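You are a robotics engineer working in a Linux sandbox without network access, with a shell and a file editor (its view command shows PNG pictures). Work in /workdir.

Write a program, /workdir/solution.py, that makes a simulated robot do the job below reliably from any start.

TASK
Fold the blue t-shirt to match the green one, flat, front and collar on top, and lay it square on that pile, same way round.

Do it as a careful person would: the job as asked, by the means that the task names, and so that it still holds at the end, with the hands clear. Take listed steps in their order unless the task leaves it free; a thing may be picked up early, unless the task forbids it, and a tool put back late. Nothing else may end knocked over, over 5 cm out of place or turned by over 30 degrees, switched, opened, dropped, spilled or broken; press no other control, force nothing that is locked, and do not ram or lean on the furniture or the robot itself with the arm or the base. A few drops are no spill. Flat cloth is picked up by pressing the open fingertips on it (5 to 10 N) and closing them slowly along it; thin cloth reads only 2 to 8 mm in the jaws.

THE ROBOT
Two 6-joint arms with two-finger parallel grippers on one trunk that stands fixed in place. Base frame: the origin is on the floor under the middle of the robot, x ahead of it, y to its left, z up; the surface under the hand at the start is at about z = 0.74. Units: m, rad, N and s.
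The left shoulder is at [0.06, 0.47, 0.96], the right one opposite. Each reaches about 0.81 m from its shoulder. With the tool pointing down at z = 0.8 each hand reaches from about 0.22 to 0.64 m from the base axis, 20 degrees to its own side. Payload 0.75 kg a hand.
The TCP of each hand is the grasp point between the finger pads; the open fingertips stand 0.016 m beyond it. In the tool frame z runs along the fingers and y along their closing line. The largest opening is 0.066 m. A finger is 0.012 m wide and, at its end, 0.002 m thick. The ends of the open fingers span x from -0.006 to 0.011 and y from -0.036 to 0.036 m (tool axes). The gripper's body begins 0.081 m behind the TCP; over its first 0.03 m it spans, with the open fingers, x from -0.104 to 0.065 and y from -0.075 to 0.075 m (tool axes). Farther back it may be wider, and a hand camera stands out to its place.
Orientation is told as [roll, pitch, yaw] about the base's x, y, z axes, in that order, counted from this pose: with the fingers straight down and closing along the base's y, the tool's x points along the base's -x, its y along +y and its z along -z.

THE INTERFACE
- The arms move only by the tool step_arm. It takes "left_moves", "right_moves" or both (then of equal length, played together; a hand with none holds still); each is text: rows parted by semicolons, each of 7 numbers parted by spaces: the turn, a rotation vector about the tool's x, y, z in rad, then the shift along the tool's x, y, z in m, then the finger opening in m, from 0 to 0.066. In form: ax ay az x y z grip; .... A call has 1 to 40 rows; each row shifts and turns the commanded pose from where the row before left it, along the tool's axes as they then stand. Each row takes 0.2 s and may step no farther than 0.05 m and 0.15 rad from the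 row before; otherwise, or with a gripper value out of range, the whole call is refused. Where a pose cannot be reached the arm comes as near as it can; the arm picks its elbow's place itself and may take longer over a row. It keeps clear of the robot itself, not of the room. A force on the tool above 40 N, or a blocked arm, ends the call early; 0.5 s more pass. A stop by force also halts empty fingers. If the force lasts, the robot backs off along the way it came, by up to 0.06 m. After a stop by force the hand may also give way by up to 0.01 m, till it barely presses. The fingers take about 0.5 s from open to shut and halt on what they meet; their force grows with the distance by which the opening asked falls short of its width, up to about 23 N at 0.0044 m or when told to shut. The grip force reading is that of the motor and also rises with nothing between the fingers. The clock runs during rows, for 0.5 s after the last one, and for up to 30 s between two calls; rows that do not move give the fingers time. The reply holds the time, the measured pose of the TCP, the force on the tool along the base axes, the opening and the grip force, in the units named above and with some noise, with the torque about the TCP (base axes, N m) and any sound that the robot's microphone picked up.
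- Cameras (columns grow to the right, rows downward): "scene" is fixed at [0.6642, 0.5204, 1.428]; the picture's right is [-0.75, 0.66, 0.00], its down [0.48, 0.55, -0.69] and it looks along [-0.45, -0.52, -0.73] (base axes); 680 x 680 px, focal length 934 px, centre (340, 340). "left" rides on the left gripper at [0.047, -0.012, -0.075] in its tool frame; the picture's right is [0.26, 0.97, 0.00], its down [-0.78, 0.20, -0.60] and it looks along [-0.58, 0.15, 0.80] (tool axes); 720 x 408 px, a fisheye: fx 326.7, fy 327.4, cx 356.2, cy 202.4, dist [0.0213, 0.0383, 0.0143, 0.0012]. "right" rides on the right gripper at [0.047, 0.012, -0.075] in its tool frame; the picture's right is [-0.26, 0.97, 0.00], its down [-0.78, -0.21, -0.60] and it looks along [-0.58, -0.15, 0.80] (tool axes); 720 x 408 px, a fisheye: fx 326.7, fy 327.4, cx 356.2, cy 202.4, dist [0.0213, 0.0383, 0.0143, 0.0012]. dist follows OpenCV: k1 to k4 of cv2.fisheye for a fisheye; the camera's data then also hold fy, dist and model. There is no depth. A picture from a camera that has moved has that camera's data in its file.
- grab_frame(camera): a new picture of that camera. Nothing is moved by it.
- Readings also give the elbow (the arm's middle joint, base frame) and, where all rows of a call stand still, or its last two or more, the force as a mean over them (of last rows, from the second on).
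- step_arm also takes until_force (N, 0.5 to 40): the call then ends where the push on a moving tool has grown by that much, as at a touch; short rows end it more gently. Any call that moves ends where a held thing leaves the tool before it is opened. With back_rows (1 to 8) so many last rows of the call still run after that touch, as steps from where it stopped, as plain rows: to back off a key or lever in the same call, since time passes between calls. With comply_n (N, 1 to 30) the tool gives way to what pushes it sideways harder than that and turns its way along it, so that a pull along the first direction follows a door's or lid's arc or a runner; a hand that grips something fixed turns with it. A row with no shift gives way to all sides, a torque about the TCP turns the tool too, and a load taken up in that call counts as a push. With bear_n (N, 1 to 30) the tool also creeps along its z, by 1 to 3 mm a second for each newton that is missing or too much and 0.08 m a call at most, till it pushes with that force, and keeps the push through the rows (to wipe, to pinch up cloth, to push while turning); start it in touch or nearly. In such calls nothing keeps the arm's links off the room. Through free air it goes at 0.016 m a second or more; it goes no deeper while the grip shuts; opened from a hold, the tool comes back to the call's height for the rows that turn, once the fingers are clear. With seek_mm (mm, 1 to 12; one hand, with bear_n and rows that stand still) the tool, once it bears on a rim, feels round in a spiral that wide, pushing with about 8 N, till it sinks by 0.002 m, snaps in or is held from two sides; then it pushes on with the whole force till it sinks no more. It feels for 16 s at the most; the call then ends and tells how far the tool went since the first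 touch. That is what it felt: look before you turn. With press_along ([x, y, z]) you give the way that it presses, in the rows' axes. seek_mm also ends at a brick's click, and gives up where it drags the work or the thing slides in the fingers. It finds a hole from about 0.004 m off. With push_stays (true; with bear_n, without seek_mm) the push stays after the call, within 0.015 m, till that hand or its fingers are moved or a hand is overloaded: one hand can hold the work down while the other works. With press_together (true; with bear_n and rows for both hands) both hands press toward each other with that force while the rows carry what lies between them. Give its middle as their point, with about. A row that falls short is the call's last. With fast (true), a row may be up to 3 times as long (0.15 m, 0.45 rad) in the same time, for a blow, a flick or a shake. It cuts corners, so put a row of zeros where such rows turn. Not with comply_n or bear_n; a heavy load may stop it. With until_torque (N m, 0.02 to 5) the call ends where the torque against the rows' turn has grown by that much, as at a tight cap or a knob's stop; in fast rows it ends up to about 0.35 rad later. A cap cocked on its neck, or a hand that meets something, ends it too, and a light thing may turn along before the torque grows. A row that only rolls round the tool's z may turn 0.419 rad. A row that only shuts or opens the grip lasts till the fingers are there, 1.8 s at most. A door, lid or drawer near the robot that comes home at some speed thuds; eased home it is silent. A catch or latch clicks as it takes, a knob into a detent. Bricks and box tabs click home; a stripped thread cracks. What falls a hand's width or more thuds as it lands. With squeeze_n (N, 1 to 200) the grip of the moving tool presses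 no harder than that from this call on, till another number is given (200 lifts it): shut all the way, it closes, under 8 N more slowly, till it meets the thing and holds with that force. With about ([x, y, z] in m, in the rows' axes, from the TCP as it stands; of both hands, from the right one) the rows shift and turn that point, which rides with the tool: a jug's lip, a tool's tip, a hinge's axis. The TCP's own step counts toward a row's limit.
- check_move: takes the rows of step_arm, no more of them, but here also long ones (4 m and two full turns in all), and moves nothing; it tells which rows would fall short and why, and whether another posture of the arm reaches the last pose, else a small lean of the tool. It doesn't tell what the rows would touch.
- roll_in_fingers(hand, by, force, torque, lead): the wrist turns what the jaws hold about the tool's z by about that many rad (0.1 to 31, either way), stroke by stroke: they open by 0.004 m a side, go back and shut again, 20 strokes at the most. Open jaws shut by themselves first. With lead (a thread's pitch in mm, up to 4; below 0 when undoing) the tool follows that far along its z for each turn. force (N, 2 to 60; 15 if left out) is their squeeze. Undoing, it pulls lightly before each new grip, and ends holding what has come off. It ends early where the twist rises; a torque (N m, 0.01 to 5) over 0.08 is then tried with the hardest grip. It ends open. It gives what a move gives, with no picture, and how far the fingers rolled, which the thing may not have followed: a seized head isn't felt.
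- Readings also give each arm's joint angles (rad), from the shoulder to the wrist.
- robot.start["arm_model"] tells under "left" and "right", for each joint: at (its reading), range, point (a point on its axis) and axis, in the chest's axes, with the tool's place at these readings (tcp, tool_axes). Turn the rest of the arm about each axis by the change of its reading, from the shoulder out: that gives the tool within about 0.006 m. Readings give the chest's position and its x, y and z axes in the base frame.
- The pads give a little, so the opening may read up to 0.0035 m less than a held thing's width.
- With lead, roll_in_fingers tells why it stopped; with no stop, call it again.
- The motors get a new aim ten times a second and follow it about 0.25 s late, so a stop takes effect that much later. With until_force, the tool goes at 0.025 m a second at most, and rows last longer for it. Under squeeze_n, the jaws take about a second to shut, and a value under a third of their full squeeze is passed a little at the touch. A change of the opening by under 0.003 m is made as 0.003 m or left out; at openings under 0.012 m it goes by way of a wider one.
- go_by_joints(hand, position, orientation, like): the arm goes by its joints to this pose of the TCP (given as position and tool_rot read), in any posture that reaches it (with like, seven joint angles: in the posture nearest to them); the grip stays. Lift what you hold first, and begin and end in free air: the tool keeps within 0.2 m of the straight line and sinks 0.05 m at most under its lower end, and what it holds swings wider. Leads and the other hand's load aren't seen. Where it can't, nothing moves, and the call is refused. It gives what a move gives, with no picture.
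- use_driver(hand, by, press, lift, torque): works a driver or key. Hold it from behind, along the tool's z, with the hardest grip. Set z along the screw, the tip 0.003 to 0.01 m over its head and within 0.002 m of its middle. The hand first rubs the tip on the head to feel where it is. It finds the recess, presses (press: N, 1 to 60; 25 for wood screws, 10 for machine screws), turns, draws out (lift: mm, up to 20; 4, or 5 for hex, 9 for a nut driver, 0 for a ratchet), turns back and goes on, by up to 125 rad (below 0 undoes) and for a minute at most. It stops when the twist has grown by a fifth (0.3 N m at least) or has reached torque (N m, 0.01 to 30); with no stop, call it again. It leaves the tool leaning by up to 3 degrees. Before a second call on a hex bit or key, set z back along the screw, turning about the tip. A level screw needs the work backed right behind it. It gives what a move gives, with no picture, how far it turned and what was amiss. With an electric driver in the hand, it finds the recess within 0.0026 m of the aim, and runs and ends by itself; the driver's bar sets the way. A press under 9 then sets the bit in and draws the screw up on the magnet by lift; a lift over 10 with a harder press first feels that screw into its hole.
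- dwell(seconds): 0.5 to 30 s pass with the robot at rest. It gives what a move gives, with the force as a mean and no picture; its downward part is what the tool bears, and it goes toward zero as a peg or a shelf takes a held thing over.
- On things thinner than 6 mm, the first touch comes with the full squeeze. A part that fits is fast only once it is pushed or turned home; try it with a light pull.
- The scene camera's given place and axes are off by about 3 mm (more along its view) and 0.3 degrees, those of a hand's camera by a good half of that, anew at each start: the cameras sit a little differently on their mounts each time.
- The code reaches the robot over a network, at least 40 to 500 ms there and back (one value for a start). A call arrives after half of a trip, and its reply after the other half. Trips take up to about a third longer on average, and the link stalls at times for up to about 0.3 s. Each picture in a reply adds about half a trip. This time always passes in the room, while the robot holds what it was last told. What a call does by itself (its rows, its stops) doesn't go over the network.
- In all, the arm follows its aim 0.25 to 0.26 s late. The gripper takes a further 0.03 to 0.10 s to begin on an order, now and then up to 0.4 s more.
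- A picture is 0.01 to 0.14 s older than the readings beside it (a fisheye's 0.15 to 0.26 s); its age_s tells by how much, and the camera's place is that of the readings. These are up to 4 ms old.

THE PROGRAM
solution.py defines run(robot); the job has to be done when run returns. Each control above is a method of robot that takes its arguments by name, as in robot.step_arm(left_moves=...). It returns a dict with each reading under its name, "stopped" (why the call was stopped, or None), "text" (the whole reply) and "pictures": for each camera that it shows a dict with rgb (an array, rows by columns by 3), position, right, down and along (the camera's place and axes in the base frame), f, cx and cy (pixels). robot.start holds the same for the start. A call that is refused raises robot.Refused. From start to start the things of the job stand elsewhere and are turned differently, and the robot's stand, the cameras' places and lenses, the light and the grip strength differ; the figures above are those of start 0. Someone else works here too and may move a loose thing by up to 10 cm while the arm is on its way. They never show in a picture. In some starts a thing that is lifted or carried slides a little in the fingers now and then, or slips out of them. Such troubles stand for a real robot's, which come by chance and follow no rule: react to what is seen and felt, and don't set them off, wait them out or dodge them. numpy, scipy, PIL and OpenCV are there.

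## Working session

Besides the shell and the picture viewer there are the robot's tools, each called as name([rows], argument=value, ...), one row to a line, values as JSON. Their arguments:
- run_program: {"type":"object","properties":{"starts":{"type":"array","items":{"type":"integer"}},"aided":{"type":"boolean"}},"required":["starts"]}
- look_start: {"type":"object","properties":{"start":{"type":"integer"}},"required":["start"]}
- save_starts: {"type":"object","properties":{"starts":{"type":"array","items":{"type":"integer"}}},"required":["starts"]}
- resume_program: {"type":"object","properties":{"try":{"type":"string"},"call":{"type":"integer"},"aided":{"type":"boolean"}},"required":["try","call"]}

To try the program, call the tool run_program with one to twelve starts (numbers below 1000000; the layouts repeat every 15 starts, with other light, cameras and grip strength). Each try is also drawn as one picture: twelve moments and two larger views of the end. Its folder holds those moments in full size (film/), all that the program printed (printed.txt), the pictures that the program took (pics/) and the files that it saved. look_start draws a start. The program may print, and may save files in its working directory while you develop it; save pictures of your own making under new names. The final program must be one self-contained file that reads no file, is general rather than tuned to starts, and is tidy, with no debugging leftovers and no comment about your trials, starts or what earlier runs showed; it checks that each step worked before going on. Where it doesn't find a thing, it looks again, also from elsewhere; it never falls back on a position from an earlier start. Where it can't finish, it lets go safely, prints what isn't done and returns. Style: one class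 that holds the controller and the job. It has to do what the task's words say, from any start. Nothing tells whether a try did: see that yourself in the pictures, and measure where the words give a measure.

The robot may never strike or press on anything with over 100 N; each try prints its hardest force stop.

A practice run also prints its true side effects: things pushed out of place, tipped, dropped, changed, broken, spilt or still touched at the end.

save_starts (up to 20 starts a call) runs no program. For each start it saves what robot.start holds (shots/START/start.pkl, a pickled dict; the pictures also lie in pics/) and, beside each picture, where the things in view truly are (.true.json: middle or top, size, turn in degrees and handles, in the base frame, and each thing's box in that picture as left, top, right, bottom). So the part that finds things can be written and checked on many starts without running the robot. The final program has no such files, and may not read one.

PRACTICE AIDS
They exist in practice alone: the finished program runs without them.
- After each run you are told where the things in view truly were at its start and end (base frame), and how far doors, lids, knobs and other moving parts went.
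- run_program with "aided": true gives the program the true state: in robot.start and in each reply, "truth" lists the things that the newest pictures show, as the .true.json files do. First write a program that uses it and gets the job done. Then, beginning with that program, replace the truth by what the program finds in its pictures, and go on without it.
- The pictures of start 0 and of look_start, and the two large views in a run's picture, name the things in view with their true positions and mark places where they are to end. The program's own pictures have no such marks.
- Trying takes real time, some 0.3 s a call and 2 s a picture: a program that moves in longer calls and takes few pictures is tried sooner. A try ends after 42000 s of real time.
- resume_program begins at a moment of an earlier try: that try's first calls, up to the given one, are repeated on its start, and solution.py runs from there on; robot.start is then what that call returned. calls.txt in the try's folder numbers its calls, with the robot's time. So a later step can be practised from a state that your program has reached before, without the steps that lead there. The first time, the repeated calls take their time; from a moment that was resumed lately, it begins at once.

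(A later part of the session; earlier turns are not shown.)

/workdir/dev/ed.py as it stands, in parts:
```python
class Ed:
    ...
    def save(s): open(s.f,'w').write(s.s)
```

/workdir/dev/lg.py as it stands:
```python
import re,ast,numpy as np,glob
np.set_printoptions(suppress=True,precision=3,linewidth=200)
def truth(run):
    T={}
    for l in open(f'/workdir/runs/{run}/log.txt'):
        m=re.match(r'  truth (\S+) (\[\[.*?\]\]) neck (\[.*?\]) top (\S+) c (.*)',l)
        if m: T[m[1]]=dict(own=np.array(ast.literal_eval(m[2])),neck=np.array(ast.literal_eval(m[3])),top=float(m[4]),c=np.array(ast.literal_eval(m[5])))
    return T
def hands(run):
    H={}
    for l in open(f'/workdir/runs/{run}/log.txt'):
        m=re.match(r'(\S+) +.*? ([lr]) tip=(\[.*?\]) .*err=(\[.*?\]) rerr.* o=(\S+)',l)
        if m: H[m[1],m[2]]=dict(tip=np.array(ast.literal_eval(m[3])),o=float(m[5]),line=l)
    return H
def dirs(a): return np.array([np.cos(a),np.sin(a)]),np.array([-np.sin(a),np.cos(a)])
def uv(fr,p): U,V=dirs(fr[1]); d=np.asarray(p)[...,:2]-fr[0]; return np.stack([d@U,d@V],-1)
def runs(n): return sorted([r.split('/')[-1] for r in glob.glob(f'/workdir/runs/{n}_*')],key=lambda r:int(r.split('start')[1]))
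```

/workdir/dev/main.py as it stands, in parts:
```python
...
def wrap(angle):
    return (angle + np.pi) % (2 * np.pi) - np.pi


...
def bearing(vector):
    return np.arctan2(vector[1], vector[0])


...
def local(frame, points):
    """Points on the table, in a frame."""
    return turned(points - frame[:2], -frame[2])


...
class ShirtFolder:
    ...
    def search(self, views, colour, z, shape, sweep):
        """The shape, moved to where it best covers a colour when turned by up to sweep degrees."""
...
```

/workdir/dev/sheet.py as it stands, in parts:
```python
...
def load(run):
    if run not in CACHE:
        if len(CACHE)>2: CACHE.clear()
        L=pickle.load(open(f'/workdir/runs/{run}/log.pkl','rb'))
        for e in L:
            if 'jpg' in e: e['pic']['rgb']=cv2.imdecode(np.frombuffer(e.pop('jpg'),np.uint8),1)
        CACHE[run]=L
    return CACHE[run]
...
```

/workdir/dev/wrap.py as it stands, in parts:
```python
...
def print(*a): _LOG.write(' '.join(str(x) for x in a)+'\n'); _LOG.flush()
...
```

View /tmp/a.png

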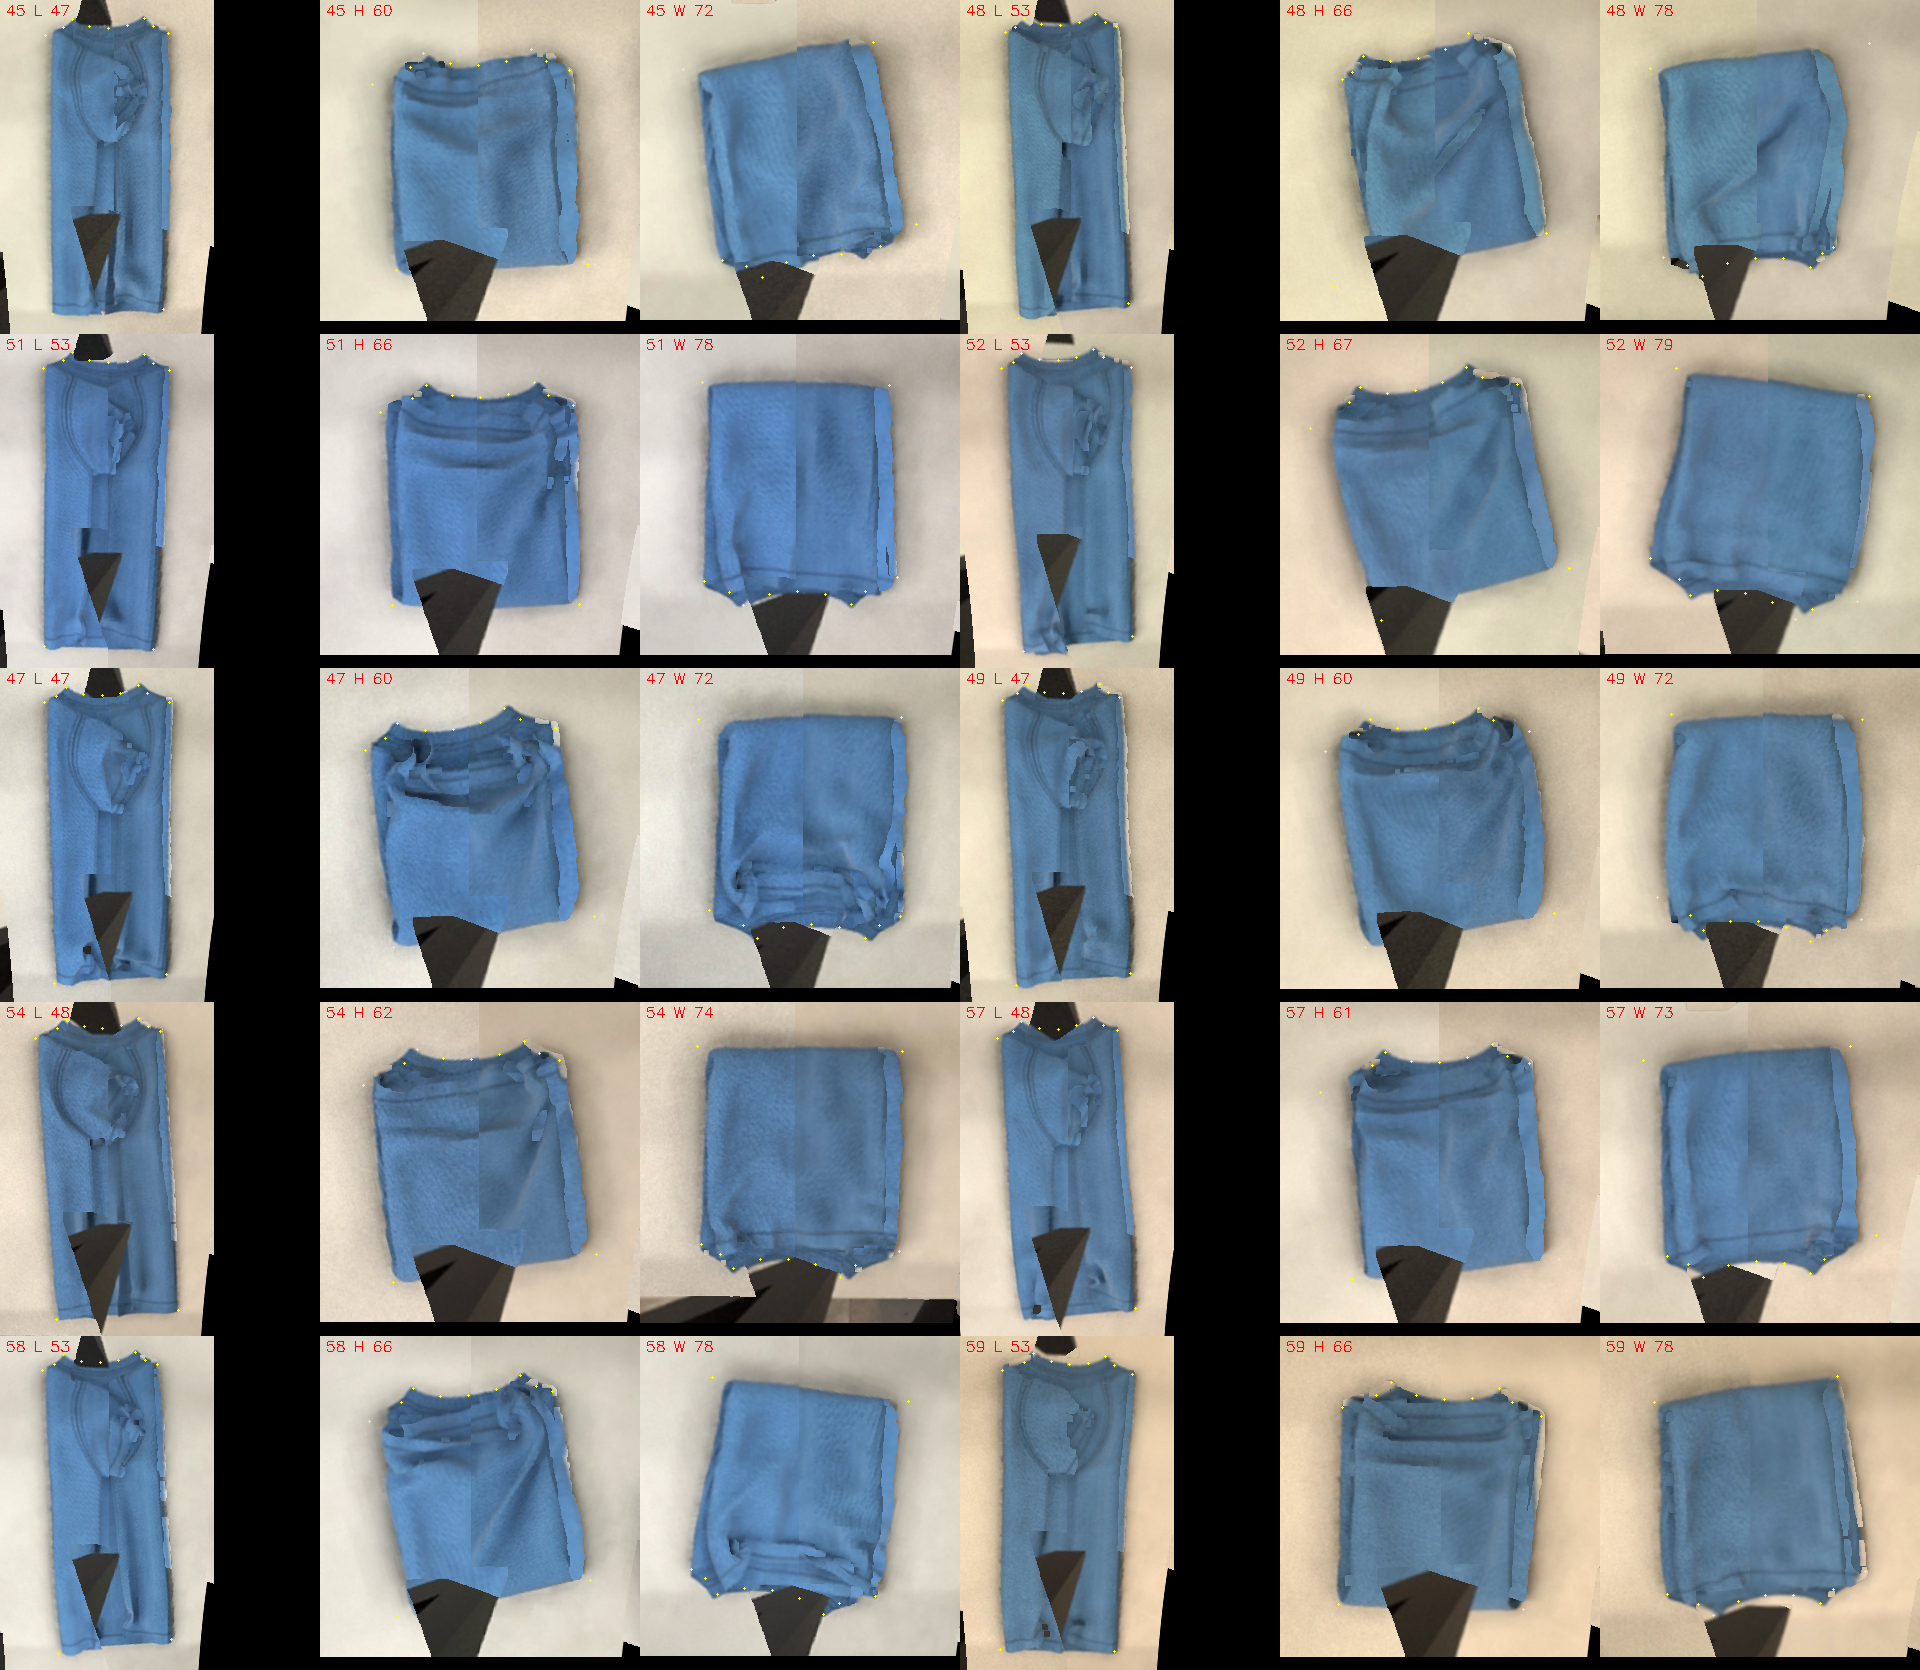

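```bash
cd /workdir/dev; export PYTHONPATH=.:$PYTHONPATH; cat hemtr.py | head -40; grep -E "^  H|truth H|FIT (L|H)|shift H" ../runs/022_start48/log.txt | cut -c1-330
```

```text
import re,ast,sys,numpy as np
from lg import runs
for n in sys.argv[1:]:
  for r in runs(n):
    L=open(f'/workdir/runs/{r}/log.txt').read().split('\n'); prev=''; o=[]; tips={}
    for l in L:
        m=re.match(r'  (T\w+) .* ([lr]) tip=(\[.*?\]) .* o=(\S+)',l)
        if m: prev=m[1]; tips[m[2]]=(np.array(ast.literal_eval(m[3])),float(m[4]))
        m=re.match(r'  truth T (\[\[.*?\]\]) neck (\[.*?\]) top (\S+) c (.*)',l)
        if m and len(tips)==2:
            own,neck=np.array(ast.literal_eval(m[1])),np.array(ast.literal_eval(m[2])); a,b=tips['l'][0],tips['r'][0]; e=(a-b)/np.linalg.norm(a-b)
            d=lambda p:np.linalg.norm((p-b)-((p-b)@e)*e)*1000
            o.append(f'{prev[1:]} n{d(neck):.0f} h{d(own[0]):.0f},{d(own[1]):.0f}'+(f' o{tips["l"][1]*1000:.1f},{tips["r"][1]*1000:.1f}' if prev=='Tshut' else ''))
    print(r[9:],' | '.join(o))
FIT L blue 2 0.99 fr=[0.269, 0.011] 3.1 cuts=[1.0, 86.0, 83.0, 15.0, 79.0, 83.0] box=[0.498, 0.025] 2.6 [0.442, 0.166] t=77.3 w=1588 c=53
  shift H left [ 1. -4.]
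  shift H right [-3. -5.]
  Hpress     c=58 t=84.3 w=1636 l tip=[0.28, 0.076, 0.742] rot=[-103, -6, -36] err=[1, 1, 5] F=[-2.7, 6.8, 9.9] o=0.0546
  Hpress     c=58 t=84.3 w=1636 r tip=[0.295, -0.049, 0.747] rot=[108, -10, 36] err=[-1, 2, 10] F=[-2.8, -2.0, 5.4] o=0.0541
  truth H [[0.282, 0.012, 0.755], [0.275, 0.049, 0.763], [0.596, -0.029, 0.768], [0.604, 0.094, 0.751]] neck [0.693, 0.039, 0.742] top 0.773 c [[0.696, -0.043, 0.742], [0.684, 0.116, 0.752], [0.258, 0.097, 0.745], [0.272, -0.066, 0.747]]
  Hshut      c=59 t=85.7 w=1720 l tip=[0.283, 0.074, 0.742] rot=[-102, -6, -37] err=[4, 0, 5] F=[-3.1, 3.0, 7.2] o=0.0022
  Hshut      c=59 t=85.7 w=1720 r tip=[0.297, -0.048, 0.748] rot=[108, -10, 37] err=[0, 4, 11] F=[-2.8, -2.7, 4.9] o=0.0055
  truth H [[0.282, 0.012, 0.755], [0.275, 0.049, 0.763], [0.596, -0.029, 0.768], [0.604, 0.094, 0.751]] neck [0.693, 0.039, 0.742] top 0.773 c [[0.696, -0.043, 0.742], [0.684, 0.116, 0.752], [0.258, 0.097, 0.745], [0.272, -0.066, 0.747]]
  Hheld      c=60 t=88.3 w=1865 l tip=[0.235, 0.079, 0.902] rot=[-102, -8, -34] err=[1, 4, -13] F=[0.3, -0.5, -3.8] o=0.0022
  Hheld      c=60 t=88.3 w=1865 r tip=[0.253, -0.056, 0.906] rot=[108, -12, 35] err=[2, 0, -9] F=[3.3, 3.7, -2.2] o=0.0055
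  truth H [[0.282, 0.012, 0.755], [0.275, 0.049, 0.763], [0.596, -0.029, 0.768], [0.604, 0.094, 0.751]] neck [0.693, 0.039, 0.742] top 0.773 c [[0.696, -0.043, 0.742], [0.684, 0.116, 0.752], [0.258, 0.097, 0.745], [0.272, -0.066, 0.747]]
  Hheld      c=61 t=91.5 w=2042 l tip=[0.512, 0.089, 0.781] rot=[-88, 2, -37] err=[-2, 2, 1] F=[-5.8, 2.5, 0.8] o=0.0022
  Hheld      c=61 t=91.5 w=2042 r tip=[0.528, -0.04, 0.786] rot=[93, -2, 38] err=[-4, 4, 6] F=[-7.5, -5.5, 1.8] o=0.0055
  truth H [[0.282, 0.012, 0.755], [0.275, 0.049, 0.763], [0.596, -0.029, 0.768], [0.604, 0.094, 0.751]] neck [0.693, 0.039, 0.742] top 0.773 c [[0.696, -0.043, 0.742], [0.684, 0.116, 0.752], [0.258, 0.097, 0.745], [0.272, -0.066, 0.747]]
  Hdown      c=61 t=91.5 w=2042 l tip=[0.512, 0.089, 0.781] rot=[-88, 2, -37] err=[-2, 2, 1] F=[-5.8, 2.5, 0.8] o=0.0022
  Hdown      c=61 t=91.5 w=2042 r tip=[0.528, -0.04, 0.786] rot=[93, -2, 38] err=[-4, 4, 6] F=[-7.5, -5.5, 1.8] o=0.0055
  truth H [[0.282, 0.012, 0.755], [0.275, 0.049, 0.763], [0.596, -0.029, 0.768], [0.604, 0.094, 0.751]] neck [0.693, 0.039, 0.742] top 0.773 c [[0.696, -0.043, 0.742], [0.684, 0.116, 0.752], [0.258, 0.097, 0.745], [0.272, -0.066, 0.747]]
FIT H blue 2 0.93 fr=[0.141, -0.058] 12.4 cuts=[232.0, 132.0, 80.0, 237.0, 87.0, 91.0] box=[0.473, 0.022] 3.9 [0.216, 0.195] t=96.5 w=2177 c=66
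  truth H [[0.561, 0.018, 0.746], [0.538, 0.079, 0.747], [0.47, -0.045, 0.76], [0.462, 0.08, 0.75]] neck [0.557, 0.035, 0.742] top 0.79 c [[0.569, -0.046, 0.742], [0.539, 0.111, 0.75], [0.343, 0.076, 0.765], [0.38, -0.083, 0.743]]
```

```bash
cd /workdir/dev; export PYTHONPATH=.:$PYTHONPATH; cat > hem2.py <<'E'
import re,ast,sys,numpy as np
from lg import runs
import main as M
rows=[]
def tr(l):
    m=re.match(r'  truth \w+ (\[\[.*?\]\]) neck (\[.*?\]) top (\S+) c (.*)',l); own,n,c=[np.array(ast.literal_eval(m[i])) for i in(1,2,4)]
    o=np.argsort(np.linalg.norm(c[:,:2]-n[:2],axis=1)); near=c[o[2:],:2]; far=c[o[:2],:2]
    return dict(own=own,n=n[:2],near=near[np.argsort(-near[:,1])],far=far[np.argsort(-far[:,1])])
for n in sys.argv[1:]:
  for r in runs(n):
    L=open(f'/workdir/runs/{r}/log.txt').read().split('\n')
    try:
        i=[j for j,l in enumerate(L) if l.startswith('  shift H')][0]; k=[j for j,l in enumerate(L) if l.startswith('FIT H')][0]
    except IndexError: continue
    s=tr([l for l in L[:i] if l.startswith('  truth')][-1]); p=tr(L[k+1]); fl=[l for l in L[:i] if l.startswith('FIT')][-1]; fa=float(re.search(r'box=\[.*?\] (\S+)',fl)[1]); fa0=float(re.search(r'fr=\[.*?\] (\S+)',fl)[1])
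    T={}
    for l in L[i:k]:
        m=re.match(r'  (H\w+) .* ([lr]) tip=(\[.*?\]) .* o=(\S+)',l)
        if m: T.setdefault((m[1],m[2]),[]).append(np.r_[ast.literal_eval(m[3]),float(m[4])])
    if len(T.get(('Hheld','l'),[]))!=2: continue
    a=M.bearing(s['far'].mean(0)-s['near'].mean(0)); fr=np.r_[s['near'].mean(0),a]; loc=lambda q:M.local(fr,np.array(q)[...,:2])*1000; D=np.degrees
    line=lambda q:D(M.wrap(M.bearing(q[0]-q[1])-np.pi/2-a))
    sh=[T[('Hshut',h)][-1] for h in 'lr']; up=[T[('Hheld',h)][0] for h in 'lr']; dn=[T[('Hheld',h)][1] for h in 'lr']
    row=[D(a),fa-D(a),line(s['near']),line(s['far']),line([x[:2] for x in sh]),line([x[:2] for x in dn]),(up[0][2]-up[1][2])*1000,(dn[0][2]-dn[1][2])*1000,(sh[0][3]-sh[1][3])*1000,loc(sh).mean(0)[1],loc(dn).mean(0)[1],line(p['near']),line(p['far']),loc(p['near']).mean(0)[1],loc(p['far']).mean(0)[1],loc(p['n'])[1]-loc(s['n'])[1],loc(p['own'][:2]).mean(0)[1]-loc(s['own'][:2]).mean(0)[1]]
    rows.append(row); print(r[:3],r[9:].rjust(2),' '.join(f'{x:6.1f}' for x in row))
R=np.array(rows); N='strip fiterr hemln collarln grip gripdn dzup dzdn dopen vgrip vdn | fold collar vfold vfar dneck dhem'.replace('| ','').split()
print('      ',' '.join(f'{x[:6]:>6}' for x in N)); print('mean  ',' '.join(f'{x:6.1f}' for x in R.mean(0))); print('sd    ',' '.join(f'{x:6.1f}' for x in R.std(0)))
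C=np.corrcoef(R.T)
for j in range(11,17): print(f'{N[j]:6}',' '.join(f'{x:6.2f}' for x in C[j]))
np.save('/tmp/hem2.npy',R)
E
python3 hem2.py 018 020 022
```

```text
018  0    2.7    0.8    1.5   -1.7    1.6    1.5    2.0    1.0   -0.4    2.7    8.1    1.6    0.2   -3.9    0.8   -0.2   17.6
018  1    7.0    0.2    1.2   -2.0    3.5    3.6   -8.0    0.0   -0.7   -6.1   -5.4    8.5    4.8  -22.8   -2.8   -3.2   -8.9
018  2    5.9    0.0   -2.2   -1.0   -1.0   -1.6   -6.0    2.0    3.0   -2.3   -2.7    0.0   -6.2   -5.9  -13.0   -6.6   -0.2
018  3    4.3   -0.3    1.3   -1.3    2.5    1.5   -8.0   -3.0    0.5   -2.9   -4.9    2.9    1.1  -11.9   -4.1   -3.6    4.2
018  5   -3.9    0.3   -0.8    2.2    0.7    0.5    0.0   -1.0    0.6   -2.5   -2.6   -0.2    0.0    6.4    4.5    4.5    1.8
018  6   -1.7    0.3    1.0    0.6    4.2    2.6    1.0    2.0   -1.7    2.0    2.3    8.3    5.6  -30.3   -9.7  -10.7   -7.3
018  7    5.5   -0.0    1.3   -2.0    2.7    2.3   -4.0   -1.0   -1.1    1.5    2.7    3.3    6.3   -3.8   12.3   11.1    2.3
018  9    2.9   -0.3   -2.6    1.3   -6.0   -3.8   -5.0   -4.0    1.1   -0.2    0.4    1.4    3.5    3.2    4.1    4.5   -4.3
018 10   -0.4    1.1    3.4   -7.0    4.1    5.5   -6.0   -6.0   -1.9   -4.8    0.2   13.0    7.1  -26.8    2.5   -4.9   -0.6
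018 11    3.3    1.0    3.2   -8.3    9.5    8.7   -1.0    3.0   -0.8   -8.9   -5.5   11.4    5.6  -22.8    4.1   -2.8   12.5
018 13    7.5   -0.2   -1.6    0.3   -2.4   -3.7  -11.0   -4.0   -0.2    4.7    5.1    1.5    1.2  -11.2   -9.8   -9.8  -14.0
018 14    4.4    0.8   -1.0    0.8   -4.4   -2.4   -5.0   -1.0   -1.8   -5.1   -0.9   -4.4   -2.7    3.0  -10.1  -12.3   -5.8
020 15    0.2    0.4   -0.2   -0.2   -1.1   -0.2   -5.0   -4.0    0.2    2.4    4.1    2.0    4.0  -19.3   -3.0  -13.5   -3.5
020 16    1.2   -0.0   -1.2    1.3   -3.5   -2.5   -2.0    0.0   -0.4    1.2    2.8   -3.2    6.1    2.5    7.3    5.9   14.6
020 17    1.6    1.1    1.6   -1.9    4.2    2.9   -2.0    0.0   -4.0    1.9    5.6    6.9    5.2  -11.5    6.1    6.7    3.1
020 18    3.2    0.1    0.8   -1.9    1.3    0.4   -7.0   -3.0   -1.9    1.7    3.5    5.5    0.9  -13.8   -2.6   -2.5    3.3
020 19    2.0   -0.3    0.1   -0.4   -1.5   -0.7   -1.0   -4.0    1.1   -0.5   -1.8    0.4    0.9  -10.7   -6.9   -7.4    5.2
020 20   -1.1    1.4    2.6   -1.9    4.1    2.0   -2.0    2.0   -1.6    0.4    4.2    3.5    0.4   -4.3    2.4    2.4   14.8
020 21   -1.6    0.7    0.9   -0.5    3.7    4.4   -2.0   -1.0   -1.5   -1.0    2.5    4.7    2.9   -8.5    2.6    3.1   -3.4
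020 22    1.2    0.9    1.1   -1.6    4.1    3.7    0.0    1.0   -1.4    0.4    4.6    6.9    4.4  -12.9    6.7    6.8    3.2
020 23   -1.2    0.2    0.1   -0.6   -3.8    0.3   -4.0   -5.0   -0.7    4.0    6.8    0.6   -0.9   -2.9   -4.7   -4.7    4.4
020 26    2.0    0.0   -0.6    0.3   -2.4   -0.3   -4.0   -5.0   -0.2   -3.4   -2.3    7.0    3.6  -17.8   -5.4   -5.5    6.7
020 27   -0.1    0.1   -1.2    0.5   -3.6   -1.5   -2.0   -2.0   -0.3    3.1    3.6   -2.5    1.4    3.7    1.7   -2.3    9.6
020 29    0.5    0.4   -0.1   -2.9    1.0    0.4   -2.0    3.0    2.1   -2.6   -1.5    4.7   -0.8   -8.7   -2.4   -2.9    5.8
022 45    0.0    0.3   -1.1    1.7   -1.4   -2.9   -3.0    0.0    0.7    1.5    3.0   -0.3   -0.7  -14.5  -13.5  -12.0   -0.0
022 46    3.4    0.2   -1.3   -0.3    0.4    1.3    0.0    0.0    1.9   -2.1   -0.5    1.3   -0.3    4.0    2.8    2.7    8.1
022 47    0.3    0.5    3.6   -1.5    5.8    5.3    0.0    0.0   -2.5    3.4    4.3    7.5    5.4   -9.5    6.1    6.6   11.3
022 48    2.8   -0.2    2.1    1.5    3.7    4.2   -4.0   -5.0   -3.3   -3.7   -3.6   10.3    8.0  -23.7    2.7    2.7    4.6
022 49    2.4    0.1    0.6   -0.3    1.2    3.6    0.0   -3.0    0.0   -3.1   -2.8    5.9    3.5   -9.5    8.6    7.6    5.2
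022 51   -1.8    0.2    0.8    0.9   -1.5   -0.7   -1.0    2.0    2.6    3.1    3.9    0.9    3.1  -13.6   -6.3   -6.3   -7.0
022 52    1.4    1.0    1.8   -1.7    7.1    6.0   -5.0   -2.0   -2.0    6.8    9.6   10.0    6.1  -30.1   -0.9   -2.9   -1.2
022 53    0.7    0.5   -0.7    1.6   -3.5   -2.4   -3.0   -3.0   -1.4    1.3    3.8    0.9    0.2    0.8   -0.3   -7.3   -2.6
022 54    3.7    0.2   -1.1   -1.1   -0.7   -0.2   -8.0   -3.0   -0.6   -1.2    1.5    3.8    0.5   -7.9   -1.7   -1.7    1.5
022 57    3.1    0.8    0.6   -1.1   -0.0    1.3   -5.0   -2.0    0.6    0.1    6.2    1.1    2.0   -8.0   -6.2  -11.9    0.4
022 58    2.9    0.3    0.3   -0.8   -1.0    1.4   -3.0   -1.0   -1.4    0.4    3.9    8.9    4.2  -24.8   -9.5   -9.5    6.5
022 59   -1.4   -0.6   -0.3    0.2   -0.9    0.2   -1.0   -1.0    1.7    2.9    0.5   -0.2   -0.7    4.6   -2.0   -2.5   -4.0
        strip fiterr  hemln collar   grip gripdn   dzup   dzdn  dopen  vgrip    vdn   fold collar  vfold   vfar  dneck   dhem
mean      1.7    0.3    0.4   -0.8    0.7    1.1   -3.3   -1.3   -0.4   -0.1    1.6    3.7    2.4  -10.1   -1.1   -2.3    2.3
sd        2.6    0.5    1.5    2.1    3.5    2.9    2.9    2.4    1.6    3.3    3.8    4.2    3.0   10.2    6.3    6.4    7.0
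fold     0.05   0.34   0.71  -0.61   0.76   0.81  -0.03  -0.04  -0.52  -0.27  -0.12   1.00   0.67  -0.81   0.23   0.16   0.05
collar  -0.05   0.16   0.58  -0.26   0.50   0.58   0.09  -0.16  -0.57  -0.01   0.06   0.67   1.00  -0.57   0.51   0.34   0.06
vfold   -0.09  -0.24  -0.54   0.41  -0.57  -0.55   0.19   0.06   0.36   0.11   0.03  -0.81  -0.57   1.00   0.23   0.30   0.18
vfar    -0.14   0.18   0.37  -0.23   0.36   0.44   0.35   0.01  -0.34  -0.07  -0.00   0.23   0.51   0.23   1.00   0.89   0.43
dneck   -0.06   0.02   0.24  -0.08   0.32   0.35   0.34   0.13  -0.24  -0.03  -0.06   0.16   0.34   0.30   0.89   1.00   0.43
dhem    -0.13   0.23   0.30  -0.27   0.21   0.26   0.49   0.21  -0.12  -0.09   0.03   0.05   0.06   0.18   0.43   0.43   1.00
```

```bash
cd /workdir/dev; export PYTHONPATH=.:$PYTHONPATH; python3 hem2.py 016 017 018 020 022 | tail -9; python3 - <<'E'
import numpy as np
R=np.load('/tmp/hem2.npy'); N='strip fiterr hemln collarln grip gripdn dzup dzdn dopen vgrip vdn fold collar vfold vfar dneck dhem'.split(); c=lambda n:R[:,N.index(n)]
np.set_printoptions(precision=2,suppress=True); print(len(R))
def reg(y,xs):
    X=np.c_[np.ones(len(R)),np.array([c(x) for x in xs]).T]; b=np.linalg.lstsq(X,y,rcond=None)[0]; r=y-X@b; se=np.sqrt(np.diag(np.linalg.inv(X.T@X))*r.var()*len(R)/(len(R)-X.shape[1])); print(xs,b,'se',se,'res',r.std().round(2),'of',y.std().round(2))
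for nm,y in (('fold',c('fold')),('axis',np.degrees((c('vfar')-c('vfold'))/200)),('fold-axis',c('fold')-np.degrees((c('vfar')-c('vfold'))/200)),('hem-neck',c('vdn')-c('vgrip')-c('dneck'))):
    print(nm,y.mean().round(2))
    for xs in (['grip'],['gripdn'],['gripdn','dopen'],['gripdn','dopen','dzup','vdn'],['gripdn','hemln','dopen']): reg(y,xs)
E
```

```text
        strip fiterr  hemln collar   grip gripdn   dzup   dzdn  dopen  vgrip    vdn   fold collar  vfold   vfar  dneck   dhem
mean      1.9    0.2    0.5   -1.0    1.0    1.2   -3.5   -1.1   -0.6   -0.5    0.6    3.9    2.9  -10.9    0.2   -1.4    3.1
sd        2.4    0.5    1.5    2.5    3.5    2.7    2.9    2.5    1.5    3.4    4.3    4.0    3.1    9.8    6.8    7.5    7.7
fold    -0.01   0.24   0.69  -0.58   0.73   0.76   0.11   0.12  -0.58  -0.26  -0.17   1.00   0.61  -0.76   0.35   0.25   0.11
collar   0.00   0.01   0.36  -0.15   0.34   0.40   0.10  -0.01  -0.50  -0.08  -0.09   0.61   1.00  -0.57   0.46   0.21   0.13
vfold   -0.09  -0.23  -0.47   0.46  -0.48  -0.47   0.09  -0.12   0.50   0.16   0.08  -0.76  -0.57   1.00   0.11   0.26  -0.01
vfar    -0.16   0.08   0.47  -0.32   0.50   0.53   0.26   0.07  -0.30  -0.18  -0.17   0.35   0.46   0.11   1.00   0.87   0.25
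dneck   -0.17  -0.04   0.36  -0.14   0.45   0.45   0.28   0.11  -0.17  -0.07  -0.14   0.25   0.21   0.26   0.87   1.00   0.13
dhem    -0.13   0.25   0.26  -0.26   0.19   0.25   0.22   0.25  -0.16  -0.24  -0.08   0.11   0.13  -0.01   0.25   0.13   1.00
59
fold 3.91
['grip'] [3.07 0.85] se [0.37 0.1 ] res 2.71 of 3.99
['gripdn'] [2.57 1.12] se [0.38 0.13] res 2.59 of 3.99
['gripdn', 'dopen'] [ 2.37  0.93 -0.72] se [0.36 0.14 0.24] res 2.41 of 3.99
['gripdn', 'dopen', 'dzup', 'vdn'] [ 2.29  0.91 -0.74 -0.03 -0.05] se [0.58 0.14 0.25 0.12 0.08] res 2.39 of 3.99
['gripdn', 'hemln', 'dopen'] [ 2.38  0.89  0.09 -0.7 ] se [0.37 0.21 0.4  0.26] res 2.4 of 3.99
axis 3.19
['grip'] [2.53 0.67] se [0.31 0.09] res 2.28 of 3.25
['gripdn'] [2.15 0.87] se [0.32 0.11] res 2.23 of 3.25
['gripdn', 'dopen'] [ 1.94  0.67 -0.74] se [0.3  0.11 0.2 ] res 2.0 of 3.25
['gripdn', 'dopen', 'dzup', 'vdn'] [ 1.75  0.67 -0.75 -0.06 -0.05] se [0.48 0.12 0.2  0.1  0.06] res 1.98 of 3.25
['gripdn', 'hemln', 'dopen'] [ 1.96  0.61  0.14 -0.7 ] se [0.31 0.18 0.33 0.22] res 2.0 of 3.25
fold-axis 0.72
['grip'] [0.55 0.18] se [0.26 0.07] res 1.86 of 1.95
['gripdn'] [0.43 0.25] se [0.27 0.09] res 1.83 of 1.95
['gripdn', 'dopen'] [0.43 0.25 0.02] se [0.27 0.1  0.18] res 1.83 of 1.95
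['gripdn', 'dopen', 'dzup', 'vdn'] [ 0.54  0.25  0.02  0.03 -0.  ] se [0.44 0.11 0.19 0.09 0.06] res 1.83 of 1.95
['gripdn', 'hemln', 'dopen'] [ 0.42  0.27 -0.05  0.01] se [0.28 0.16 0.3  0.2 ] res 1.83 of 1.95
hem-neck 2.52
['grip'] [ 3.44 -0.93] se [1.04 0.29] res 7.56 of 8.22
['gripdn'] [ 3.83 -1.1 ] se [1.11 0.37] res 7.66 of 8.22
['gripdn', 'dopen'] [ 3.7  -1.22 -0.46] se [1.14 0.43 0.76] res 7.64 of 8.22
['gripdn', 'dopen', 'dzup', 'vdn'] [ 0.7  -0.86 -0.22 -0.68  0.56] se [1.73 0.43 0.73 0.35 0.23] res 7.13 of 8.22
['gripdn', 'hemln', 'dopen'] [ 3.72 -1.27  0.13 -0.42] se [1.17 0.67 1.27 0.83] res 7.64 of 8.22
```

```bash
cd /workdir/dev; export PYTHONPATH=.:$PYTHONPATH; sed -i "s|rows.append(row); print|rows.append(row); names.append(r); print|; s|^rows=\[\]|rows=[]; names=[]|; s|^np.save.*|np.save('/tmp/hem2.npy',R); np.save('/tmp/hem2n.npy',names)|" hem2.py; python3 hem2.py 018 020 022 >/dev/null; cat > hem3.py <<'E'
import re,ast,sys,numpy as np
import main as M
R=np.load('/tmp/hem2.npy'); names=np.load('/tmp/hem2n.npy'); N='strip fiterr hemln collarln grip gripdn dzup dzdn dopen vgrip vdn fold collar vfold vfar dneck dhem'.split()
X=[];Y=[]
for r,row in zip(names,R):
    if r in('022_start46','022_start53'): continue
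    L=open(f'/workdir/runs/{r}/log.txt').read().split('\n'); prev=''; o=[]; tips={}; op={}
    for l in L:
        m=re.match(r'  (T\w+) .* ([lr]) tip=(\[.*?\]) .* o=(\S+)',l)
        if m: prev=m[1]; tips[m[2]]=np.array(ast.literal_eval(m[3])); op[m[2]]=float(m[4])
        m=re.match(r'  truth T (\[\[.*?\]\]) neck (\[.*?\]) top (\S+) c (.*)',l)
        if m and len(tips)==2 and prev in('Tpress','Tshut','Theld'):
            own,neck=np.array(ast.literal_eval(m[1])),np.array(ast.literal_eval(m[2])); a,b=tips['l'],tips['r']; e=(a-b)/np.linalg.norm(a-b); mid=(a+b)/2
            if prev=='Tpress': o=[]
            o.append(((neck-mid)@e*1000,(own[:2].mean(0)-mid)@e*1000,(op['l']-op['r'])*1000)); prev=''
    if len(o)<6: continue
    o=np.array(o); X.append(row); Y.append([o[0,0],o[2,0],o[5,0],o[0,1]-o[0,0],o[2,1]-o[2,0],o[5,1]-o[5,0],o[2,2]])
    print(r,np.round(Y[-1]),np.round(row[[4,11]],1))
X=np.array(X);Y=np.array(Y); X=np.c_[X,X[:,11]-np.degrees((X[:,14]-X[:,13])/200)]; N.append('f-ax')
print(len(X),Y.mean(0).round(1),Y.std(0).round(1)); print(' '*10,' '.join(f'{x[:6]:>6}' for x in N))
for j,n in enumerate('neck0 neckH neckL shear0 shearH shearL dopenT'.split()): print(f'{n:10}',' '.join(f'{np.corrcoef(X[:,i],Y[:,j])[0,1]:6.2f}' for i in range(X.shape[1])))
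print(np.corrcoef(Y.T).round(2))
E
python3 hem3.py
```

```text
018_start0 [  8. -13.  -1. -21.  11.  23.   4.] [1.6 1.6]
018_start1 [10. -4.  7. -7.  4.  7. -1.] [3.5 8.5]
018_start2 [  2. -16. -24. -22.  24.  29.  -3.] [-1.  0.]
018_start3 [ -1.   2.  -1. -12. -12.   2.  -1.] [2.5 2.9]
018_start5 [27. 11. 18. 26. 16. 15.  0.] [ 0.7 -0.2]
018_start6 [ 11.  19.  27. -25. -32. -27.  -0.] [4.2 8.3]
018_start7 [ 21.  31.  57. -31. -43. -39.   4.] [2.7 3.3]
018_start9 [  1.   7.  27.  -3. -17. -27.   0.] [-6.   1.4]
018_start10 [ -5.   3.  14.   9. -14. -12.  -1.] [ 4.1 13. ]
018_start11 [30. -1. 16. -5. -5. -0. -0.] [ 9.5 11.4]
018_start13 [  1.   4.   7. -20. -15. -14.  -0.] [-2.4  1.5]
018_start14 [11.  5. 16. -4.  4. -4. -1.] [-4.4 -4.4]
020_start15 [-16. -17. -12.  -1.  11.  15.  -1.] [-1.1  2. ]
020_start16 [-24. -22. -16. -20.   1.   8.  -2.] [-3.5 -3.2]
020_start17 [-2. -6. 12. -3.  4. -2.  2.] [4.2 6.9]
020_start18 [-5. -0. -6.  1.  5. 12. -1.] [1.3 5.5]
020_start19 [-23.  -9. -11. -11.  -8.  -2.  -2.] [-1.5  0.4]
020_start20 [ -1.  18.  30. -12. -28. -24.   1.] [4.1 3.5]
020_start21 [ 1. -8. -9.  1. 16. 20.  1.] [3.7 4.7]
020_start22 [ -6. -16. -15.  -3.  13.  18.   1.] [4.1 6.9]
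020_start23 [-16. -15. -10. -16.  -2.   7.  -0.] [-3.8  0.6]
020_start26 [ 18.  28.  35. -19. -27. -21.   2.] [-2.4  7. ]
020_start27 [ -6.   1.  17. -21.  -9.  -6.   1.] [-3.6 -2.5]
020_start29 [16.  6.  8.  2. -6.  3.  1.] [1.  4.7]
022_start45 [ -8.   6.  24. -15.  -8. -22.   1.] [-1.4 -0.3]
022_start47 [ -0.   4.   6. -10. -16. -11.  -0.] [5.8 7.5]
022_start48 [ 29.  19.  35. -16. -37. -27.   2.] [ 3.7 10.3]
022_start49 [ 1. -3.  7. -3. -2.  9.  1.] [1.2 5.9]
022_start51 [-18. -23. -14. -15.   1.   5.  -4.] [-1.5  0.9]
022_start52 [-12. -15.  -4.  -4.  17.  11.  -2.] [ 7.1 10. ]
022_start54 [  0.  -4.   6. -10.  -6.  -7.  -1.] [-0.7  3.8]
022_start57 [  3.   5.  12. -25. -20. -17.   1.] [-0.   1.1]
022_start58 [  7.   3.  18. -27.  -5.   3.  -1.] [-1.   8.9]
022_start59 [  5.   0.  10.  -7. -10.  -6.   2.] [-0.9 -0.2]
34 [  1.8  -0.1   8.5 -10.2  -5.7  -2.3   0. ] [13.4 13.  17.5 11.4 15.7 16.3  1.7]
            strip fiterr  hemln collar   grip gripdn   dzup   dzdn  dopen  vgrip    vdn   fold collar  vfold   vfar  dneck   dhem   f-ax
neck0        0.19   0.02   0.16  -0.17   0.32   0.32   0.07   0.18  -0.15  -0.55  -0.49   0.33   0.08  -0.07   0.15   0.16   0.04   0.47
neckH        0.08  -0.11   0.10   0.04   0.09   0.05  -0.06  -0.13  -0.23  -0.25  -0.29   0.21   0.15  -0.05   0.07   0.08   0.01   0.32
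neckL        0.06  -0.02   0.12   0.02   0.09   0.08   0.02  -0.10  -0.29  -0.20  -0.18   0.21   0.30  -0.04   0.19   0.15   0.04   0.22
shear0      -0.37   0.25   0.11  -0.17   0.20   0.22   0.06  -0.10  -0.06  -0.30  -0.26   0.14  -0.02   0.08   0.29   0.21  -0.12   0.15
shearH      -0.08   0.24  -0.21  -0.02  -0.02  -0.02   0.05   0.21   0.19   0.05   0.12  -0.19  -0.36   0.12  -0.10  -0.06  -0.07  -0.14
shearL      -0.07   0.15  -0.08  -0.08   0.04   0.08   0.12   0.21   0.21   0.01   0.05  -0.11  -0.32   0.07  -0.04  -0.00   0.09  -0.09
dopenT      -0.03   0.08   0.17  -0.00   0.15   0.15   0.32   0.01  -0.29   0.04   0.13   0.05   0.14   0.23   0.44   0.43   0.29   0.04
[[ 1.    0.68  0.65  0.07 -0.32 -0.28  0.46]
 [ 0.68  1.    0.92 -0.14 -0.78 -0.78  0.53]
 [ 0.65  0.92  1.   -0.18 -0.77 -0.83  0.59]
 [ 0.07 -0.14 -0.18  1.    0.46  0.35 -0.11]
 [-0.32 -0.78 -0.77  0.46  1.    0.93 -0.39]
 [-0.28 -0.78 -0.83  0.35  0.93  1.   -0.36]
 [ 0.46  0.53  0.59 -0.11 -0.39 -0.36  1.  ]]
```

```bash
cd /workdir/dev; export PYTHONPATH=.:$PYTHONPATH; python3 un.py 021; cat crease.py; python3 crease.py 022 | tail -20
```

```text
30 size 234x193 (body 185) edges far -8 near +12 L +0 R +4 | turn +2.7 fill 0.89 out 5 | neck u 95 v +1 off-middle +2 | mid [-23.  -1.] cam [3. 3.]
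31 size 240x196 (body 182) edges far +4 near +8 L -8 R +16 | turn -5.7 fill 0.87 out 11 | neck u 101 v -36 off-middle -24 | mid [-20.  -9.] cam [-3.  4.]
32 size 243x190 (body 183) edges far +0 near +14 L +10 R -8 | turn -1.2 fill 0.91 out 5 | neck u 100 v -6 off-middle -15 | mid [-26.  11.] cam [7. 2.]
33 size 242x203 (body 188) edges far -2 near +14 L +0 R +14 | turn -3.3 fill 0.90 out 6 | neck u 97 v -21 off-middle -15 | mid [-22.  -4.] cam [-1. -2.]
34 size 237x207 (body 192) edges far -2 near +10 L -8 R +26 | turn -6.6 fill 0.88 out 7 | neck u 99 v -27 off-middle -11 | mid [-17. -13.] cam [-12.  -6.]
35 size 230x195 (body 186) edges far -2 near +4 L +4 R +2 | turn +3.1 fill 0.90 out 5 | neck u 100 v +14 off-middle +12 | mid [-18.   2.] cam [-1. -1.]
37 size 236x189 (body 179) edges far +0 near +6 L -4 R +4 | turn +3.4 fill 0.91 out 4 | neck u 106 v -11 off-middle -6 | mid [-17.  -2.] cam [-9.  1.]
38 size 238x203 (body 194) edges far -4 near +12 L +8 R +6 | turn -0.0 fill 0.90 out 5 | neck u 101 v +5 off-middle +4 | mid [-22.   3.] cam [-0.  0.]
39 size 232x197 (body 184) edges far +8 near -6 L -4 R +12 | turn -2.2 fill 0.90 out 11 | neck u 115 v +2 off-middle +9 | mid [-11.  -4.] cam [ 2. -0.]
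40 size 238x199 (body 192) edges far -4 near +12 L +8 R +2 | turn -0.0 fill 0.92 out 5 | neck u 101 v +2 off-middle -2 | mid [-25.   1.] cam [-4. -1.]
43 size 235x198 (body 181) edges far +12 near -6 L +10 R -2 | turn +6.8 fill 0.86 out 7 | neck u 108 v +41 off-middle +35 | mid [-12.  10.] cam [-1.  0.]
44 size 236x201 (body 191) edges far +0 near +6 L +10 R +2 | turn +2.0 fill 0.90 out 4 | neck u 100 v +20 off-middle +17 | mid [-17.   3.] cam [-2.  3.]
import re,ast,sys,numpy as np
from lg import runs
import main as M
rows=[]
for n in sys.argv[1:]:
  for r in runs(n):
    L=open(f'/workdir/runs/{r}/log.txt').read().split('\n'); fr=None; ask=None; k=0; shift={}
    for i,l in enumerate(L):
        m=re.match(r'CREASE (\S+) \[(.*?)\]',l)
        if m: side=int(m[1]); ask=np.array(m[2].split(),float)*1000; k+=1; tips={}
        m=re.match(r'GRASP (.*) goal \[(.*?)\]',l)
        if m: goal=np.array(m[2].split(),float); g=ast.literal_eval(m[1])
        m=re.match(r'FIT (\S+) blue .*fr=(\[.*?\]) (\S+) cuts=(\[.*?\])',l)
        if m:
            new=np.r_[ast.literal_eval(m[2]),float(m[3])]; cuts=np.array(eval(m[4],{'nan':np.nan}))
            if ask is not None and m[1] in 'RL' and not np.isnan(cuts[:3] if side>0 else cuts[3:]).any():
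                c=cuts[:3] if side>0 else cuts[3:]
                t=re.match(r'  truth \S+ (\[\[.*?\]\]) neck (\[.*?\]) top (\S+) c (.*)',L[i+1]); own,neck,cc=(np.array(ast.literal_eval(t[j])) for j in(1,2,4))
                ga=np.degrees(goal[2]); cuff='left' if side>0 else 'right'
                rows.append([k,int(r.split('start')[1]),side,(goal[0]-fr[0])*1000,side*(goal[1]-fr[1])*1000,side*(ga-fr[2]),c[1]-ask[0],c[2]-ask[1],(new[0]-goal[0])*1000,side*(new[1]-goal[1])*1000,side*(new[2]-ga),side*(g[cuff][1][0]-fr[2]),np.hypot(*g[cuff][1][1:]),int(n)]); ask=None
            fr=new
R=np.array(rows); np.set_printoptions(suppress=True,linewidth=200,precision=1)
print('k start side dx dy turn | ehem esh | endx endy enda | cuffyaw tilt run')
for k in(1,2):
    A=R[R[:,0]==k]; A=A[np.argsort(A[:,5])]; print(A.round().astype(int))
    for j,nm in((6,'hem'),(7,'sh')):
        X=np.c_[np.ones(len(A)),A[:,3:6]]; b=np.linalg.lstsq(X,A[:,j],rcond=None)[0]; print(nm,'mean',A[:,j].mean().round(1),'sd',A[:,j].std().round(1),b.round(3).tolist(),'res',(A[:,j]-X@b).std().round(1))
 [  1  53  -1  38 179  10 -14 -15 -10 -11   1 -26  32  22]
 [  1  57  -1   3  95  12  -4 -10 -18 -20   3 -16  30  22]
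 [  1  46  -1  -9  66  18  18 -20  -3 -27   5 -16  44  22]
 [  1  49  -1  28  95  19  10 -16 -15  -9   1 -16  38  22]]
hem mean 0.3 sd 9.4 [-0.742, -0.273, -0.007, 0.7] res 7.5
sh mean -11.2 sd 8.0 [10.64, 0.144, -0.119, -1.03] res 4.9
[[  2  52   1  16  22   5  -7   0 -26 -25   3 -16  10  22]
 [  2  47   1  11  27   5  -4  -2 -19 -13   2 -16  14  22]
 [  2  51   1  16  30   6  -5   4 -22   0  -2 -16  14  22]
 [  2  49   1  15  22   7  -7  -2 -18  -7   1 -16  16  22]
 [  2  48   1  11  24   7  -3  -9 -14 -14   3 -16  18  22]
 [  2  53   1  10  22   8  -8   7 -17  -4   0 -16  18  22]
 [  2  58   1   7  22   8  -1  -4 -15 -14   2 -16  20  22]
 [  2  45   1  10  22   8  -3   7 -20 -12   0 -16  18  22]
 [  2  59   1  17  22   8  -1   9 -27  -2  -2 -16  16  22]
 [  2  57   1  18  22   9  -2  -1 -22 -28   4 -16  18  22]
 [  2  54   1   7  22  11  -5   9 -18 -17   1 -16  22  22]
 [  2  46   1   3  22  12   2   2 -17 -10   1 -16  24  22]]
hem mean -3.7 sd 2.8 [-17.915, -0.018, 0.266, 1.049] res 2.2
sh mean 1.7 sd 5.4 [-16.28, 0.285, 0.152, 1.403] res 5.0
```

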